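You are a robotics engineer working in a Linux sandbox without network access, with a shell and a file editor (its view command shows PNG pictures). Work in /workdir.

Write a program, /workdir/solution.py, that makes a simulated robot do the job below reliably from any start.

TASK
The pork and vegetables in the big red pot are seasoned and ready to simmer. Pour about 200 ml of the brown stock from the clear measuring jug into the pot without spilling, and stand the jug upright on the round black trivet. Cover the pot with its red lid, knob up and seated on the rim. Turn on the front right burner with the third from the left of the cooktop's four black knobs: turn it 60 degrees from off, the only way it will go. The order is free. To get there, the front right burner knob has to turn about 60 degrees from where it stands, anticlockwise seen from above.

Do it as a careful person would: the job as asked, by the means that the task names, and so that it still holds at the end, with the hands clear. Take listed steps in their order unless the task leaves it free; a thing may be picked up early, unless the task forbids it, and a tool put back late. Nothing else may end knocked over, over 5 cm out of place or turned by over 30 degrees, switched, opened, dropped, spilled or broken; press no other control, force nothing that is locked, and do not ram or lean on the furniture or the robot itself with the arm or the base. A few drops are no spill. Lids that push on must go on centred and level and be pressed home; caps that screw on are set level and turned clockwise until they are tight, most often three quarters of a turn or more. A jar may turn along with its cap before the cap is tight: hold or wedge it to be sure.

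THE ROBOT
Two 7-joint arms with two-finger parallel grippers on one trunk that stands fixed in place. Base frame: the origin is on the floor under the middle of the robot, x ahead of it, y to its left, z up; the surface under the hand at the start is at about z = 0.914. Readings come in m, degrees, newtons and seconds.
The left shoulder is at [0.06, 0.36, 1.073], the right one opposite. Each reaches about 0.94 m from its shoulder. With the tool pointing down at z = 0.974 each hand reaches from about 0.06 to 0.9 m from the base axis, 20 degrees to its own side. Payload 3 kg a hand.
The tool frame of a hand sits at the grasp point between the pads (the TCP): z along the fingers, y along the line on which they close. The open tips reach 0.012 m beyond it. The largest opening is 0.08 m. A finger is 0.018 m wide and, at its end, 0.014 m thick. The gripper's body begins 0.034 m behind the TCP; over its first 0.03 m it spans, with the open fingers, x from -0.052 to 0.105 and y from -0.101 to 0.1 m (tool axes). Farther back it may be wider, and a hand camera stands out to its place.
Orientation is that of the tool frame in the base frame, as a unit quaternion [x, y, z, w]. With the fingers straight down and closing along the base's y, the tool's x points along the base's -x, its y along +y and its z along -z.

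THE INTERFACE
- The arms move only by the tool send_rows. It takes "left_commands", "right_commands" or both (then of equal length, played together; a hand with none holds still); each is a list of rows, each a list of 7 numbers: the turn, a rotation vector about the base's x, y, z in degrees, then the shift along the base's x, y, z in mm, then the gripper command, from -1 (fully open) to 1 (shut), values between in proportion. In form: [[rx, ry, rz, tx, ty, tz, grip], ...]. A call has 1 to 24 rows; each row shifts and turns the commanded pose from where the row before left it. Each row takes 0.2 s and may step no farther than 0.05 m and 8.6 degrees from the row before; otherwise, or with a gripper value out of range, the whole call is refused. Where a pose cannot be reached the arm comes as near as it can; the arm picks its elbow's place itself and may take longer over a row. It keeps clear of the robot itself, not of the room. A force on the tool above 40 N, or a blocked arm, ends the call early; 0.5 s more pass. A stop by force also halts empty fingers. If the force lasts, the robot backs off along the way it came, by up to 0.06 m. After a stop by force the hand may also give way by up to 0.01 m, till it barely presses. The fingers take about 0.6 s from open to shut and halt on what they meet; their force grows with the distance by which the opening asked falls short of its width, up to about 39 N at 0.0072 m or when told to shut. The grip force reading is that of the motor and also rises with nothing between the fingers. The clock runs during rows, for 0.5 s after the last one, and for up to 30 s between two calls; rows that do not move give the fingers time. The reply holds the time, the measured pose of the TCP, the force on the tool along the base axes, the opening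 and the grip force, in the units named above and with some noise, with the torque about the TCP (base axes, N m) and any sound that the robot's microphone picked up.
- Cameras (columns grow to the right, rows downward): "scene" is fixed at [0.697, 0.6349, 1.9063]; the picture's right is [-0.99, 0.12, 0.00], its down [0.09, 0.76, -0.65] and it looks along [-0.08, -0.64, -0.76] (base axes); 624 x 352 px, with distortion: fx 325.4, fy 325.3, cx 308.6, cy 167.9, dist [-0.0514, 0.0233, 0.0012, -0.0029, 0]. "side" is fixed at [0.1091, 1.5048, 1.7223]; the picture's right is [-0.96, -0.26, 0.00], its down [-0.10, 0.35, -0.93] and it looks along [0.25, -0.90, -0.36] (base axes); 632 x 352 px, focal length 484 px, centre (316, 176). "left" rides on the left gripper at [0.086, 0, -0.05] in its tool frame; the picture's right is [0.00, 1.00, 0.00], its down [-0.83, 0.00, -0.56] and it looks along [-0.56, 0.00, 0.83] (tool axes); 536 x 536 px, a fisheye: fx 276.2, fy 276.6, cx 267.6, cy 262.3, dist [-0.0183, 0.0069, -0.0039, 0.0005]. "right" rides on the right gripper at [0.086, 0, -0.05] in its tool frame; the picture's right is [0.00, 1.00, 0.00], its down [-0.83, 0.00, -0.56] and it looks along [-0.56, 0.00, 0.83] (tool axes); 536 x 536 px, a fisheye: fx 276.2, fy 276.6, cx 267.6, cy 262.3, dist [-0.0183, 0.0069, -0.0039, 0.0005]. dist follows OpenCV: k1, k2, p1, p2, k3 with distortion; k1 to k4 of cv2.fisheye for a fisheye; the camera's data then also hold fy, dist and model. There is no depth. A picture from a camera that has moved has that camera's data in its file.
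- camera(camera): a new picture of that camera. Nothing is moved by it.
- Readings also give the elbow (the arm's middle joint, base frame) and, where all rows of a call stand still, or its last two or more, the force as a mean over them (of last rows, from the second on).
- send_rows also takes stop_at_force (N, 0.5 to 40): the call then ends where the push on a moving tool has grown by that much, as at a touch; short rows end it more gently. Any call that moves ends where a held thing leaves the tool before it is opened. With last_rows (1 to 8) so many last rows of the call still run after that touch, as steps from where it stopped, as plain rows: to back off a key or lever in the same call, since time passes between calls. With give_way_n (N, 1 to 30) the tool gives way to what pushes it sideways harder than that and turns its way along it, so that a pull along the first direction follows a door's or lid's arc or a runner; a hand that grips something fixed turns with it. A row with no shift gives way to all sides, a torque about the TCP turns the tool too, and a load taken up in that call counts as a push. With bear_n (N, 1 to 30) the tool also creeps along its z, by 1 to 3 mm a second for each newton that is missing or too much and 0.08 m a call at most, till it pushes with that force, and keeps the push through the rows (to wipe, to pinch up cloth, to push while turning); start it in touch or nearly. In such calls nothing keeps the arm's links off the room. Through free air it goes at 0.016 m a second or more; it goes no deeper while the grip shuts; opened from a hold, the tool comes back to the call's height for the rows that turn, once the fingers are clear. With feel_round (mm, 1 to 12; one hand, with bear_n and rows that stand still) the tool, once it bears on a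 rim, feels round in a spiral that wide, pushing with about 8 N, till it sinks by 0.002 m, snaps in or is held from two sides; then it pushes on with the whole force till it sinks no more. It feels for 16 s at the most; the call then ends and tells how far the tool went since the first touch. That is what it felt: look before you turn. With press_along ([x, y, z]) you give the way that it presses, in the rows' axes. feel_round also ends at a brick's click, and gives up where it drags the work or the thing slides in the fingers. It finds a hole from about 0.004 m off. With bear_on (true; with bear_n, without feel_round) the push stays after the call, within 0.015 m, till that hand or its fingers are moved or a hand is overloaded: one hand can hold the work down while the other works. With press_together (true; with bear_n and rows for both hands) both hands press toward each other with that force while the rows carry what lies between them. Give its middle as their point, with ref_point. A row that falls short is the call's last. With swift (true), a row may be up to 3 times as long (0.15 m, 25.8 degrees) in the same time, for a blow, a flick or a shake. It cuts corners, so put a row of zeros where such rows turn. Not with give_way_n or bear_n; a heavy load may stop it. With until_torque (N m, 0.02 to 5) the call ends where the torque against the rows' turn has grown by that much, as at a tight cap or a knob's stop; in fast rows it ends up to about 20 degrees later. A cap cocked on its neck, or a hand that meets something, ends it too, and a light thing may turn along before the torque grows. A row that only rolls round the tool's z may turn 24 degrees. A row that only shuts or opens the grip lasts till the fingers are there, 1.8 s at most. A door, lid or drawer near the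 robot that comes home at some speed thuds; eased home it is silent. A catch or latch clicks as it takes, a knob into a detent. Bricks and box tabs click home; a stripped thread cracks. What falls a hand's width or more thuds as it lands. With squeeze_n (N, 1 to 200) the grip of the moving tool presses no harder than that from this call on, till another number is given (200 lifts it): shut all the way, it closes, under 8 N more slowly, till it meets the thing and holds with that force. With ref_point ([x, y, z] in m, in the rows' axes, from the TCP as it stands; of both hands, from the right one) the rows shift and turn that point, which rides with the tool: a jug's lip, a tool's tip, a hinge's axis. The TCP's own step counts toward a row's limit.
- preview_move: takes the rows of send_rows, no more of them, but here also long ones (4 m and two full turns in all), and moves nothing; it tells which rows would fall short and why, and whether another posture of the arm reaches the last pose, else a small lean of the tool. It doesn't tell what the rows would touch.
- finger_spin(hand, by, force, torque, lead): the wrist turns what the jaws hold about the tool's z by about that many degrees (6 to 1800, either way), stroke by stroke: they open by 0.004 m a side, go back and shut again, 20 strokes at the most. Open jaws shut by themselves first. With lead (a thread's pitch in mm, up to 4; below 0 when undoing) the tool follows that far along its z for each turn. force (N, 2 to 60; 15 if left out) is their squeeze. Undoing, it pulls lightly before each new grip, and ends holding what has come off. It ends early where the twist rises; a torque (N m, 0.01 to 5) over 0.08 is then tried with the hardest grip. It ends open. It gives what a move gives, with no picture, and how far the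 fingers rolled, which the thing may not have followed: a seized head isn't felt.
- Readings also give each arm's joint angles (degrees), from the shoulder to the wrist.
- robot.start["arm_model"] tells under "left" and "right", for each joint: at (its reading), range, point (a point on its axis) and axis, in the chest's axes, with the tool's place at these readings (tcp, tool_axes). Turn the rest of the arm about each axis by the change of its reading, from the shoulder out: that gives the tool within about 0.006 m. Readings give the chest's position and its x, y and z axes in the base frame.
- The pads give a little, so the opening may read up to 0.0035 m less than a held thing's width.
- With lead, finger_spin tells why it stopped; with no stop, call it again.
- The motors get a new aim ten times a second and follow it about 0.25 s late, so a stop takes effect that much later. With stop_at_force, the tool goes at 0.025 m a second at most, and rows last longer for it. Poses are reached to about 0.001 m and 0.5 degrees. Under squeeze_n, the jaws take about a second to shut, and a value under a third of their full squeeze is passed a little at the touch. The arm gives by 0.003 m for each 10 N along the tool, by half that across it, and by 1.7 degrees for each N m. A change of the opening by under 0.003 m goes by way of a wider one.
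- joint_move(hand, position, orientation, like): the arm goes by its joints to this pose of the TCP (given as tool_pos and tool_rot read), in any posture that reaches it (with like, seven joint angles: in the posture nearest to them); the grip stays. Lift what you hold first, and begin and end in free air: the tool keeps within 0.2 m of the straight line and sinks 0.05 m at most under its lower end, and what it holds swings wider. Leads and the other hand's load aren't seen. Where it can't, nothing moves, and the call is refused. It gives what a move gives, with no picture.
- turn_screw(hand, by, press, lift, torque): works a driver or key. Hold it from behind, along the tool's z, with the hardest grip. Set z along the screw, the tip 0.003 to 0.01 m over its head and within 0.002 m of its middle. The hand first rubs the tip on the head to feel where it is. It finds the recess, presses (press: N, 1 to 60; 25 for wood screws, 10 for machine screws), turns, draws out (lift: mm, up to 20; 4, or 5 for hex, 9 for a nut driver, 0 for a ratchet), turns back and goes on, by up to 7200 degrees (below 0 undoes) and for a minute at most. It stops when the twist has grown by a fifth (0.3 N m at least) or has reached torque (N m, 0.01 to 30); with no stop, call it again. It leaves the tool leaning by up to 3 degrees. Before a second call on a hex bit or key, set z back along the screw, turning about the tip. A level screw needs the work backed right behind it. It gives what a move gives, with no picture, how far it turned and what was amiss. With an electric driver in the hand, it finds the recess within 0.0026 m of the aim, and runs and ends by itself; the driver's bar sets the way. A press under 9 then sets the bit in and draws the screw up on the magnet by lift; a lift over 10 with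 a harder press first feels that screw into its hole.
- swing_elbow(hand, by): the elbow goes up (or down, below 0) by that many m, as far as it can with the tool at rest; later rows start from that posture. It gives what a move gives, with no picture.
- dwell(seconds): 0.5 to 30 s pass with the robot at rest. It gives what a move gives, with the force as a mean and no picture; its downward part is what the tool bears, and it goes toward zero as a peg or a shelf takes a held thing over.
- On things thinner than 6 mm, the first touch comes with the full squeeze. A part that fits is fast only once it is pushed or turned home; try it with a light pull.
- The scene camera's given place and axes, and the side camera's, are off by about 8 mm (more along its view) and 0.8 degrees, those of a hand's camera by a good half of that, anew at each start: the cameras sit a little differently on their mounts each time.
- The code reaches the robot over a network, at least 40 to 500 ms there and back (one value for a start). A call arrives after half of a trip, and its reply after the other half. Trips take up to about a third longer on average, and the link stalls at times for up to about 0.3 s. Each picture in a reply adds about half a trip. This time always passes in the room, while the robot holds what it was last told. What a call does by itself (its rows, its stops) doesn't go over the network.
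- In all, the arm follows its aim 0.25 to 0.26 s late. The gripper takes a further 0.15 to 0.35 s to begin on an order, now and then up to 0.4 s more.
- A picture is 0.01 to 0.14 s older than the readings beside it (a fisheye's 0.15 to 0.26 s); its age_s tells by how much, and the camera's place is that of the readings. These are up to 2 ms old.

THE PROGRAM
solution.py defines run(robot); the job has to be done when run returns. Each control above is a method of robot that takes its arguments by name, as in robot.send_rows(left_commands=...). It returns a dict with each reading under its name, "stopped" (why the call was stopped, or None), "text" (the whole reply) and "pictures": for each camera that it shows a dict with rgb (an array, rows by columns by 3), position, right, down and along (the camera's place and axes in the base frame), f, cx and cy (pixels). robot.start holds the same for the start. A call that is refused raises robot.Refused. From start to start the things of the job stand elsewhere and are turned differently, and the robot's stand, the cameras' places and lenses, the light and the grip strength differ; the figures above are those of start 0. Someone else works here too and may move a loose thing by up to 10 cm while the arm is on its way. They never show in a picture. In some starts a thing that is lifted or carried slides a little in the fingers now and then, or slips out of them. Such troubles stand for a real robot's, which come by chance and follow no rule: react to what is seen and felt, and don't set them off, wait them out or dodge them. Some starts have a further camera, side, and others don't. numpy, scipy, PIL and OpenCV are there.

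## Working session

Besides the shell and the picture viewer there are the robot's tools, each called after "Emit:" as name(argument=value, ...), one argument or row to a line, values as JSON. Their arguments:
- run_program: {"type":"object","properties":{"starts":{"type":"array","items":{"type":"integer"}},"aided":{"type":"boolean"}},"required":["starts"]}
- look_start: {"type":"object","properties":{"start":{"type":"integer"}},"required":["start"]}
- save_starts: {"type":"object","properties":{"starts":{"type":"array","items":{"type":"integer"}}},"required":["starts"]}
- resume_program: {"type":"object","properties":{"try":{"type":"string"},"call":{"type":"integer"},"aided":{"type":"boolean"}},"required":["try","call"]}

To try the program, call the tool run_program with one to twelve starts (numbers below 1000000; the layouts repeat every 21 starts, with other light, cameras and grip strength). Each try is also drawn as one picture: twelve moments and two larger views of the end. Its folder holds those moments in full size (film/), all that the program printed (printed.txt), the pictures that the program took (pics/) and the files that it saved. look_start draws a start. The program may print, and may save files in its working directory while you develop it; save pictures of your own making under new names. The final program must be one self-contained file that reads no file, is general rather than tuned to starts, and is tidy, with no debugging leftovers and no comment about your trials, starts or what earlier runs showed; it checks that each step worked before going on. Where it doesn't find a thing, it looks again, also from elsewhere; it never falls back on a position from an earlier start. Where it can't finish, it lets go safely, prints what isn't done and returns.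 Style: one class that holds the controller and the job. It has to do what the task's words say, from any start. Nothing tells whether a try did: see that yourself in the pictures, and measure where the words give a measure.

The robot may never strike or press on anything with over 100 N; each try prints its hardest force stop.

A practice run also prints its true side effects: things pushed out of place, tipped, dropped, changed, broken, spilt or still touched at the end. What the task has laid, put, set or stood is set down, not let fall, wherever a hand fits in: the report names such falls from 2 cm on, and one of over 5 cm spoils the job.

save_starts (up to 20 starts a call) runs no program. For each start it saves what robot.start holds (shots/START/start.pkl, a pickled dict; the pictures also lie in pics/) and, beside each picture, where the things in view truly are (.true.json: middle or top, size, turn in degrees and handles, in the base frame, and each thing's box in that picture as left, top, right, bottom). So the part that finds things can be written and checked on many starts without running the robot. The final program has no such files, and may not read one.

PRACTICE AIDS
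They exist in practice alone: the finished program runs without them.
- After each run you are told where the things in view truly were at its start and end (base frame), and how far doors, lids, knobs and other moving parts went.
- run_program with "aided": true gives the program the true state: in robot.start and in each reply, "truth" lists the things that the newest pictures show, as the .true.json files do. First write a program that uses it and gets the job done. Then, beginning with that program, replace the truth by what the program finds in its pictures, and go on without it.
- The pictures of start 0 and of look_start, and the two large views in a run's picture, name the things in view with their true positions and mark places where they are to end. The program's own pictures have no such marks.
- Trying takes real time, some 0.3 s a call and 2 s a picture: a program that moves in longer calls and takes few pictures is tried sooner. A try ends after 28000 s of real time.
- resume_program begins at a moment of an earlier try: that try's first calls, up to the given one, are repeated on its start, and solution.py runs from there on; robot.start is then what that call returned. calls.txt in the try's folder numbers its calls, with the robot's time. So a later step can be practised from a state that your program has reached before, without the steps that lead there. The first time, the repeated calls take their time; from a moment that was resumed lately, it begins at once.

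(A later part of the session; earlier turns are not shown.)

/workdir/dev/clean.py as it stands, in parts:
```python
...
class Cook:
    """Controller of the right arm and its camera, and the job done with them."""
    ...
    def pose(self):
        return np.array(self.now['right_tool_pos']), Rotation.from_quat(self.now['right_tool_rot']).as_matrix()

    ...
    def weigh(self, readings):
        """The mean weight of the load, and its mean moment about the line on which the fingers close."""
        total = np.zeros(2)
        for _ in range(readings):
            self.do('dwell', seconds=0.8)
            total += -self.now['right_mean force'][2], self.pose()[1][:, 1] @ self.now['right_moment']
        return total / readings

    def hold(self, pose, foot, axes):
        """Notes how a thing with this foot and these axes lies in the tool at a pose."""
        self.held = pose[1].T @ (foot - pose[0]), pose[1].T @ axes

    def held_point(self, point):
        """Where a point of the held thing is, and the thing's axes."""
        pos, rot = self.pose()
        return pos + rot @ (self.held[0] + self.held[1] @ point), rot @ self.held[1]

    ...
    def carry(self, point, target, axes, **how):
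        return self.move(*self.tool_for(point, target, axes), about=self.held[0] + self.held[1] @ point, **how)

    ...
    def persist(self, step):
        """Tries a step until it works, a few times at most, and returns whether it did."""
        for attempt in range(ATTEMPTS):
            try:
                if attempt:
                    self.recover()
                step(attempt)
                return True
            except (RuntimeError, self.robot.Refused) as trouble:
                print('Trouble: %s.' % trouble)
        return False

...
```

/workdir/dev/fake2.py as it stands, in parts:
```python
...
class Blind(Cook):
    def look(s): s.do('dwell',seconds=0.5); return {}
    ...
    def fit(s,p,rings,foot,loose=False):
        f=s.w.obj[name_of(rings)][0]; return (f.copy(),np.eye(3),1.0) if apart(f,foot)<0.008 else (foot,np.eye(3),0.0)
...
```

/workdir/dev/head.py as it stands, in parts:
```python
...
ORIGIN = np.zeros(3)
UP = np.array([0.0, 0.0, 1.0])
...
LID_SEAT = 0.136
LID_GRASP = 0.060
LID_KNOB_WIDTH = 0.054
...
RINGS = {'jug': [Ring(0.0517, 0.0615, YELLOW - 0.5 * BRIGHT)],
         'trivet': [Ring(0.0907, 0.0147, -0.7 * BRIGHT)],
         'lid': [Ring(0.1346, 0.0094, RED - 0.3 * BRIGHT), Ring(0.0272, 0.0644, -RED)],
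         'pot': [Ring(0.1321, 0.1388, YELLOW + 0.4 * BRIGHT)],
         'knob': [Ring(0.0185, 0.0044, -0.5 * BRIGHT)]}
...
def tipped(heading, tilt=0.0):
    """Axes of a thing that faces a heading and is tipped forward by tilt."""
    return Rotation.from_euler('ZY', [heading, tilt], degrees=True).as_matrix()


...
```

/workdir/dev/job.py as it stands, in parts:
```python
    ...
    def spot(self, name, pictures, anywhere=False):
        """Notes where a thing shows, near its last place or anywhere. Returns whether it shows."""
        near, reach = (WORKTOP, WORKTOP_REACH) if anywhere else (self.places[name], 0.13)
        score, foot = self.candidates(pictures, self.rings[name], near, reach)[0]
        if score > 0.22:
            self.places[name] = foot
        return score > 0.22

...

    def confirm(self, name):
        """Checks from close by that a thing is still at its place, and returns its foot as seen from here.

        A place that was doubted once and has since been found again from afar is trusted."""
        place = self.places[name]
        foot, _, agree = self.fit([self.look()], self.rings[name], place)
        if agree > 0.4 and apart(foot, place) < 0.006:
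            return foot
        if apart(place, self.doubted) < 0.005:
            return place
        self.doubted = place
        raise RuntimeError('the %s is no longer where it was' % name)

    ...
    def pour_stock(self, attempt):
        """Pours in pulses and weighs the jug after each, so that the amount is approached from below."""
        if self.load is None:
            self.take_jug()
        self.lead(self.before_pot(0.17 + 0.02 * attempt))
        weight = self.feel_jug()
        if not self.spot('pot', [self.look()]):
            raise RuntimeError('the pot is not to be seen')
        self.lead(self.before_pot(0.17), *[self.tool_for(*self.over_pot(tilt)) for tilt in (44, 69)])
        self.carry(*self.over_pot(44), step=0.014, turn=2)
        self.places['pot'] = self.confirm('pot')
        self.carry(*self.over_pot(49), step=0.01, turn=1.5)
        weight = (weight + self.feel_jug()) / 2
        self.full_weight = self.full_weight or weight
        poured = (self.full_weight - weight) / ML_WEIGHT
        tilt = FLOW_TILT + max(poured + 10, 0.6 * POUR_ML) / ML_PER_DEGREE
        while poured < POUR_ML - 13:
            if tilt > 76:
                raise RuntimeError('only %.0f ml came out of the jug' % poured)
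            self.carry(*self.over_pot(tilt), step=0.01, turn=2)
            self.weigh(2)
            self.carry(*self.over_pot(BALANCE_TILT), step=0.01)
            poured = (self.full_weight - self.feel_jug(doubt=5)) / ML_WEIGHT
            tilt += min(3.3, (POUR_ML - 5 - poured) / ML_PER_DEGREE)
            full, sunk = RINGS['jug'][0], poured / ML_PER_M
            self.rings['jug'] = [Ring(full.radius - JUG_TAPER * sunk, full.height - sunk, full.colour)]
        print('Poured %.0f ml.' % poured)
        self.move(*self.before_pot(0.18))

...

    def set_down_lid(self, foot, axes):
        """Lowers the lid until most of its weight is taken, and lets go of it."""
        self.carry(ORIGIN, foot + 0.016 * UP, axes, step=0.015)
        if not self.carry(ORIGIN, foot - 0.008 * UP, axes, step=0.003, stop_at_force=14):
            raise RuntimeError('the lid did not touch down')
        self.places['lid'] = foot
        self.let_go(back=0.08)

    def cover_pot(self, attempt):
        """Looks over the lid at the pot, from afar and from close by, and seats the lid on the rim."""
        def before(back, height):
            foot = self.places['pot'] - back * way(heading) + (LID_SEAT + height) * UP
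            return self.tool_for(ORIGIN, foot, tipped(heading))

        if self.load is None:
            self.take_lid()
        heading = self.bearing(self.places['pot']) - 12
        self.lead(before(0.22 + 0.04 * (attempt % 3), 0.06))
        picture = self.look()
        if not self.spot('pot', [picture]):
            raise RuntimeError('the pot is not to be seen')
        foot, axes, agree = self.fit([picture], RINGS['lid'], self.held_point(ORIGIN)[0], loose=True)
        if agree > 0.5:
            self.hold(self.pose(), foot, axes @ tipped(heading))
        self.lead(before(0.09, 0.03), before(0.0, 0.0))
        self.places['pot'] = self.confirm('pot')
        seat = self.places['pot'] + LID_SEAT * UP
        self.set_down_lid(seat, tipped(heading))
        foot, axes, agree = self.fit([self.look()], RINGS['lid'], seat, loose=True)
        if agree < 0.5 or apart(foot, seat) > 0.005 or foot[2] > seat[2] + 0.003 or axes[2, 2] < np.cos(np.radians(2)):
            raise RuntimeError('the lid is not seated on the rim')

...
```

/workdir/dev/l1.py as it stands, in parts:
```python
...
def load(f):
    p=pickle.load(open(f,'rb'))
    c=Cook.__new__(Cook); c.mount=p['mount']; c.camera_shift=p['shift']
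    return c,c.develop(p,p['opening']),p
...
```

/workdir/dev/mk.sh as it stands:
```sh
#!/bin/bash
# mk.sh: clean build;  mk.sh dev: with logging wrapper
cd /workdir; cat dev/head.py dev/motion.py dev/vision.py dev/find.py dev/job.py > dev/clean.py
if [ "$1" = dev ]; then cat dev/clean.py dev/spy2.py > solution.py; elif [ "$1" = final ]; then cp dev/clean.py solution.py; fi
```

View /workdir/v/l1.png

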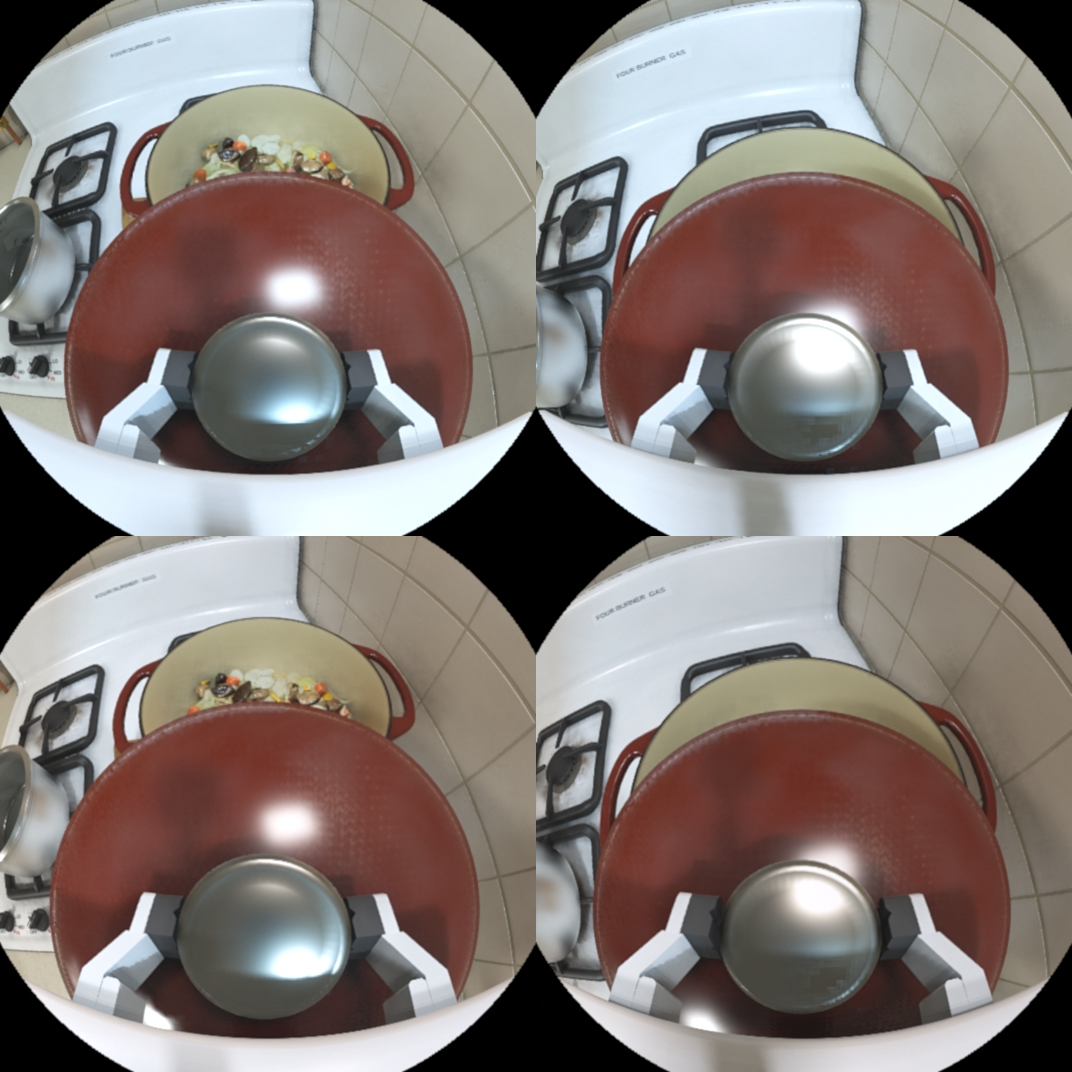

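```bash
cd /workdir; python - <<'E'
import re
def sub(f,a,b):
    s=open(f).read(); assert s.count(a)==1,(f,a,s.count(a)); open(f,'w').write(s.replace(a,b))
sub('dev/head.py','LID_GRASP = 0.060','LID_GRASP = 0.057')
sub('dev/find.py','''    def confirm(self, name):''','''    def confirm(self, name, picture=None):''')
sub('dev/find.py','''self.fit([self.look()], self.rings[name], place)''','''self.fit([picture or self.look()], self.rings[name], place)''')
sub('dev/job.py','''        if not self.carry(ORIGIN, foot - 0.008 * UP, axes, step=0.003, stop_at_force=14):
            raise RuntimeError('the lid did not touch down')
''','''        touched = self.carry(ORIGIN, foot - 0.009 * UP, axes, step=0.003, stop_at_force=14)
        if not touched and self.weigh(1)[0] > 8:
            raise RuntimeError('the lid did not touch down')
''')
sub('dev/job.py','''    def set_down_lid(self, foot, axes):''','''    def look_over_lid(self, heading):
        """Takes a picture, and notes from it how the lid now hangs in the fingers."""
        picture, foot = self.look(), self.held_point(ORIGIN)[0]
        fits = [self.fit([picture], RINGS['lid'], foot - slid * UP, loose=True) for slid in (0.0, 0.005, 0.01)]
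        foot, axes, agree = max(fits, key=lambda fit: fit[2])
        if agree > 0.75:
            self.hold(self.pose(), foot, axes @ tipped(heading))
        return picture

    def set_down_lid(self, foot, axes):''')
sub('dev/job.py','''        picture = self.look()
        if not self.spot('pot', [picture]):
            raise RuntimeError('the pot is not to be seen')
        foot, axes, agree = self.fit([picture], RINGS['lid'], self.held_point(ORIGIN)[0], loose=True)
        if agree > 0.5:
            self.hold(self.pose(), foot, axes @ tipped(heading))
''','''        if not self.spot('pot', [self.look_over_lid(heading)]):
            raise RuntimeError('the pot is not to be seen')
''')
sub('dev/job.py','''        self.places['pot'] = self.confirm('pot')
        seat =''','''        self.places['pot'] = self.confirm('pot', self.look_over_lid(heading))
        seat =''')
E
dev/mk.sh; cat dev/fake2.py; cat dev/ft.sh
```

```text
"""kinematic + logic test with truth in place of vision: fake2.py jitter movechance [starts]"""
import os,sys,io,contextlib,time,numpy as np
sys.path.insert(0,'/workdir/dev')
from fake import Fake
G={'_FAKE':True}; exec(open('/workdir/dev/clean.py').read()+open('/workdir/dev/spy2.py').read(),G)
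globals().update({k:v for k,v in G.items() if not k.startswith('__')})
class World(Fake):
    def __init__(s,n,jit,seed,chance):
        super().__init__(n,jit,seed); T=s.truth; t=T['stock jug']; s.rng=np.random.default_rng(seed+1000); s.chance=chance
        f=lambda c:np.array([c[0],c[1],COUNTER])
        s.obj={'jug':[f(t['centre']-0.0145*way(t['yaw'])),tipped(t['yaw']+180)],'lid':[f(T['pot lid']['centre']),np.eye(3)],'trivet':[f(T['trivet']['centre']),np.eye(3)],'pot':[f(T['red pot rim']['top']),np.eye(3)]}
        s.obj['knob']=[s.obj['pot'][0]+[-0.181,0.122,0],tipped(135)]; s.inhand=None; s.ml=0; s.hook=s.sync; s.moved=set(); s.calls=0
    def sync(s,p,R):
        if s.inhand:
            n,a,b=s.inhand; s.obj[n]=[p+R@a if n!='knob' else s.obj[n][0],R@b]
            if n=='jug': s.ml=max(s.ml,26*(facing(R@b)[1]-55))
        elif s.chance:
            for n in('jug','lid'):
                d=np.linalg.norm(s.obj[n][0]+0.1*UP-p)
                if n not in s.moved and d<0.25 and s.rng.random()<s.chance and s.obj[n][0][2]<COUNTER+0.005:
                    pot=s.obj['pot'][0]; c=s.obj[n][0]+s.rng.uniform(0.03,0.1)*way(s.rng.uniform(0,360)); c[0]=np.clip(c[0],pot[0]-0.45,pot[0]-0.29); c[1]=max(c[1],pot[1]-0.054); s.obj[n][0]=c; s.moved.add(n); print('!!!! moved',n)
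    def reply(s):
        r=super().reply(); s.calls+=1; r['text']=''
        if s.inhand:
            n=s.inhand[0]; r['right_gripper_width']={'jug':0.022,'lid':0.053,'knob':0.01}[n]; W={'jug':6-0.00981*s.ml,'lid':16.6,'knob':0}[n]; r['right_mean force']=[0,0,-W]
            if n=='jug': r['right_moment']=s.R[:,1]*W*0.0016*(facing(s.obj[n][1])[1]-52)
        return r
    def joint_move(s,**k):
        if s.rng.random()<float(os.environ.get('REFUSE',0)): raise s.Refused('it found no way there; nothing moved')
        return super().joint_move(**k)
    def send_rows(s,right_commands=None,left_commands=None,**k):
        rows=right_commands or []; stop=None
        if rows and rows[0][6]==1 and not s.inhand:
            for n,g in(('jug',JUG_GRASP),('lid',0.06*UP),('knob',0.027*UP)):
                o,A=s.obj[n]
                if np.linalg.norm(o+A@g-s.p)<0.008: s.inhand=n,s.R.T@(o-s.p),s.R.T@A
        if rows and rows[0][6]<1: s.inhand=None
        if s.inhand and 'stop_at_force' in k and s.inhand[0]!='knob':
            n,a,b=s.inhand; o=s.obj[n][0]; floor=COUNTER+(0.018*(apart(o,s.obj['trivet'][0])<0.09) if n=='jug' else 0.136*(apart(o,s.obj['pot'][0])<0.02))
            low=(o+s.obj[n][1]@JUG_TOE*(n=='jug'))[2]; fall=-sum(r[5] for r in rows)/1000
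            if low-fall<floor: rows=[[x*(low-floor)/fall for x in r[:6]]+[r[6]] for r in rows]; stop='touch'
        r=super().send_rows(rows); r['stopped']=stop; return r
def name_of(rings): return next(n for n,r in RINGS.items() if np.allclose(r[0].colour,rings[0].colour))
class Blind(Cook):
    def look(s): s.do('dwell',seconds=0.5); return {}
    def calibrate(s,p): return 100
    def third_knob(s,p): return s.w.obj['knob'][0]
    def candidates(s,p,rings,near,reach,count=3):
        f=s.w.obj[name_of(rings)][0]; return [(float(np.abs(f-near)[:2].max()<reach),f.copy())]
    def fit(s,p,rings,foot,loose=False):
        f=s.w.obj[name_of(rings)][0]; return (f.copy(),np.eye(3),1.0) if apart(f,foot)<0.008 else (foot,np.eye(3),0.0)
    def jug_heading(s,p,f): return facing(s.w.obj['jug'][1])[0],9
    def knob_heading(s,p,f): return facing(s.w.obj['knob'][1])[0]
if __name__=='__main__':
    jit,chance=map(float,sys.argv[1:3]); quiet=len(sys.argv)!=4
    for n in map(int,sys.argv[3:]) if len(sys.argv)>3 else range(21):
        w=World(n%21,jit,n,chance); c=Blind(G['_Spy'](w)); c.w=w; buf=io.StringIO(); t0=time.time()
        with contextlib.redirect_stdout(buf): c.work()
        o=w.obj; L=buf.getvalue().split('\n')
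        ok=apart(o['jug'][0],o['trivet'][0])<0.01 and apart(o['lid'][0],o['pot'][0])<0.003 and abs(wrap(facing(o['knob'][1])[0]-195))<3 and 185<w.ml<215
        print(n,'OK' if ok else 'FAIL','t%.0f c%d cpu%.0f'%(w.t,w.calls,time.time()-t0),' '.join('%s %.3g'%kv for kv in w.worst.items()),[l[:60] for l in L if 'Trouble' in l or 'Not done' in l or '!!' in l] or '')
        if not quiet: open('/tmp/fake.log','w').write(buf.getvalue())
#!/bin/bash
# ft.sh jitter chance from to
cd /workdir; m=$(( ($3+$4)/2 )); export OPENBLAS_NUM_THREADS=1
(python dev/fake2.py $1 $2 $(seq $3 $m) > /tmp/f1 2>&1 & python dev/fake2.py $1 $2 $(seq $((m+1)) $4) > /tmp/f2 2>&1; wait)
cat /tmp/f1 /tmp/f2 > /tmp/f; grep -c OK /tmp/f
awk '/ m /{if(!n++){m=99;e=0;p=9;l=9;h=9} if($7<m)m=$7; if($9<e)e=$9; if($11>r)r=$11; if($13<p)p=$13; if($15<l)l=$15; if($17<h)h=$17; if(!b||$19<b)b=$19} END{print "m",m,"elb",e,"err",r,"post",p,"left",l,"hand",h,"back",b}' /tmp/f
grep -E "FAIL|arm|Error|line " /tmp/f | sed -E "s/'!!!! moved [a-z]+',? ?//g; s/'Trouble: (it is not|the [a-z]+ is no longer)[^']*',? ?//g; s/Trouble: the arm//g" | cut -c1-220Traceback (most recent call last):
  File "<stdin>", line 5, in <module>
  File "<stdin>", line 3, in sub
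AssertionError: ('dev/find.py', '    def confirm(self, name):', 0)
```

```bash
cd /workdir; grep -l "def confirm" dev/{head,motion,vision,find,job}.py; python - <<'E'
import re
def sub(f,a,b):
    s=open(f).read(); assert s.count(a)==1,(f,a,s.count(a)); open(f,'w').write(s.replace(a,b))
sub('dev/job.py','''    def confirm(self, name):''','''    def confirm(self, name, picture=None):''')
sub('dev/job.py','''self.fit([self.look()], self.rings[name], place)''','''self.fit([picture or self.look()], self.rings[name], place)''')
sub('dev/job.py','''        if not self.carry(ORIGIN, foot - 0.008 * UP, axes, step=0.003, stop_at_force=14):
            raise RuntimeError('the lid did not touch down')
''','''        touched = self.carry(ORIGIN, foot - 0.009 * UP, axes, step=0.003, stop_at_force=14)
        if not touched and self.weigh(1)[0] > 8:
            raise RuntimeError('the lid did not touch down')
''')
sub('dev/job.py','''    def set_down_lid(self, foot, axes):''','''    def look_over_lid(self, heading):
        """Takes a picture, and notes from it how the lid now hangs in the fingers."""
        picture, foot = self.look(), self.held_point(ORIGIN)[0]
        fits = [self.fit([picture], RINGS['lid'], foot - slid * UP, loose=True) for slid in (0.0, 0.005, 0.01)]
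        foot, axes, agree = max(fits, key=lambda fit: fit[2])
        if agree > 0.75:
            self.hold(self.pose(), foot, axes @ tipped(heading))
        return picture

    def set_down_lid(self, foot, axes):''')
sub('dev/job.py','''        picture = self.look()
        if not self.spot('pot', [picture]):
            raise RuntimeError('the pot is not to be seen')
        foot, axes, agree = self.fit([picture], RINGS['lid'], self.held_point(ORIGIN)[0], loose=True)
        if agree > 0.5:
            self.hold(self.pose(), foot, axes @ tipped(heading))
''','''        if not self.spot('pot', [self.look_over_lid(heading)]):
            raise RuntimeError('the pot is not to be seen')
''')
sub('dev/job.py','''        self.places['pot'] = self.confirm('pot')
        seat =''','''        self.places['pot'] = self.confirm('pot', self.look_over_lid(heading))
        seat =''')
E
dev/mk.sh; grep -n "LID_GRASP" dev/clean.py; dev/ft.sh 0 0 0 20
```

```text
dev/job.py
41:LID_GRASP = 0.057
894:            knob, rot = self.places['lid'] + LID_GRASP * UP, hand(heading, 55)
906:        self.hold(self.pose(), self.pose()[0] - LID_GRASP * UP, tipped(heading))
917:        return np.array([pos[0], pos[1] + 0.025, COUNTER + POT_HEIGHT + LID_GRASP + 0.055]), rot
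21
m 10.9 elb -0.391 err 0.0002 post 0.138 left 0.226 hand 0.0306 back 0.146
```

```bash
cd /workdir; cat > dev/m1.py <<'E'
import glob,pickle,numpy as np,sys
for d in sorted(sum((glob.glob('runs/%s_*'%a) for a in sys.argv[1:]),[])):
    fs=sorted(glob.glob(d+'/snap_*.pkl')); last={}; out=[]
    for f in fs:
        p=pickle.load(open(f,'rb'))['places']
        for k,v in p.items():
            if k in last and np.hypot(*(v-last[k])[:2])>0.005: out.append('%s %s %.0f'%(f.split('snap_')[1][:-4],k,1000*np.hypot(*(v-last[k])[:2])))
            last[k]=v
    print(d[5:],out)
E
python dev/m1.py 014 015 017 022
```

```text
014_start206 ['30_view jug 299', '31_view jug 11', '35_cover_pot lid 383']
014_start210 ['20_view jug 364', '21_view jug 11', '25_cover_pot lid 361']
014_start214 ['20_view jug 392', '25_cover_pot lid 383']
014_start218 ['20_view jug 279', '25_cover_pot lid 369']
015_start316 []
015_start317 ['20_view jug 375', '25_cover_pot lid 381']
015_start318 ['20_view jug 400', '21_view jug 9', '25_cover_pot lid 397']
015_start320 ['20_view jug 326', '25_cover_pot lid 361']
015_start321 ['20_view jug 384', '25_cover_pot lid 361']
015_start322 ['20_view jug 321', '25_cover_pot lid 362']
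017_start421 ['20_view jug 413', '21_view jug 14', '25_cover_pot lid 400']
017_start429 ['20_view jug 258', '21_view jug 5', '25_cover_pot lid 379']
017_start430 ['16_view jug 15']
017_start432 ['20_view jug 325', '21_view jug 10', '25_cover_pot lid 362']
017_start433 ['20_view jug 202', '25_cover_pot lid 378']
017_start435 ['15_view jug 408', '20_cover_pot lid 401']
022_start501 ['20_view jug 231', '21_view jug 12', '25_cover_pot lid 362', '27_confirm lid 7', '30_cover_pot lid 8']
022_start502 ['20_view jug 265', '21_view jug 5', '25_cover_pot lid 362']
022_start503 ['20_view jug 261', '21_view jug 28', '25_cover_pot lid 362']
022_start505 ['20_view jug 416', '21_view jug 9', '25_cover_pot lid 400']
022_start509 ['20_view jug 325', '21_view jug 14', '25_cover_pot lid 362']
022_start512 ['20_view jug 279', '21_view jug 17', '25_cover_pot lid 369']
022_start514 ['20_view jug 284', '21_view jug 21', '27_cover_pot lid 393']
022_start515 ['20_view jug 207', '21_view jug 21', '25_cover_pot lid 361']
022_start518 ['20_view jug 317', '21_view jug 5', '25_cover_pot lid 362']
022_start520 ['20_view jug 463', '21_view jug 12', '25_cover_pot lid 362']
```

```bash
cd /workdir; python - <<'E'
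def sub(f,a,b):
    s=open(f).read(); assert s.count(a)==1,(f,a,s.count(a)); open(f,'w').write(s.replace(a,b))
sub('dev/job.py','except (RuntimeError, self.robot.Refused) as trouble:','except (RuntimeError, ValueError, self.robot.Refused) as trouble:')
E
dev/mk.sh
cat > dev/x8.py <<'E'


POUR_ML = 0
_seen = collections.Counter()
def _fool(self, name):
    rng = np.random.default_rng(int(1e6 * abs(self.places[name][0])) % 9973)
    d = np.array([rng.uniform(-0.03, 0.03), rng.choice([-1, 1]) * rng.uniform(0.01, 0.08), 0])
    if name == 'lid': d[1] = abs(d[1])
    self.places[name] = self.places[name] + d
    print('Trouble made: believed place of the %s shifted by %s' % (name, d.round(3)))
_study, _seek, _spot = Cook.study_jug, Cook.seek, Cook.spot
def _study2(self):
    r = _study(self); _seen['jug'] += 1
    if _seen['jug'] in (1, 3): _fool(self, 'jug')
    return r
def _seek2(self, name):
    r = _seek(self, name); _seen['s' + name] += 1
    if name == 'lid' and _seen['slid'] == 1: _fool(self, 'lid')
    return r
def _spot2(self, name, pictures, anywhere=False):
    r = _spot(self, name, pictures, anywhere)
    if self.load == 'jug' and name == 'trivet':
        _seen['trivet'] += 1
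        if _seen['trivet'] == 1: _fool(self, 'trivet')
    return r
Cook.study_jug, Cook.seek, Cook.spot = _study2, _seek2, _spot2
E
cat dev/clean.py dev/spy2.py dev/x8.py > solution.py; python -c "import ast;ast.parse(open('solution.py').read())"
```

```text
(no output)
```

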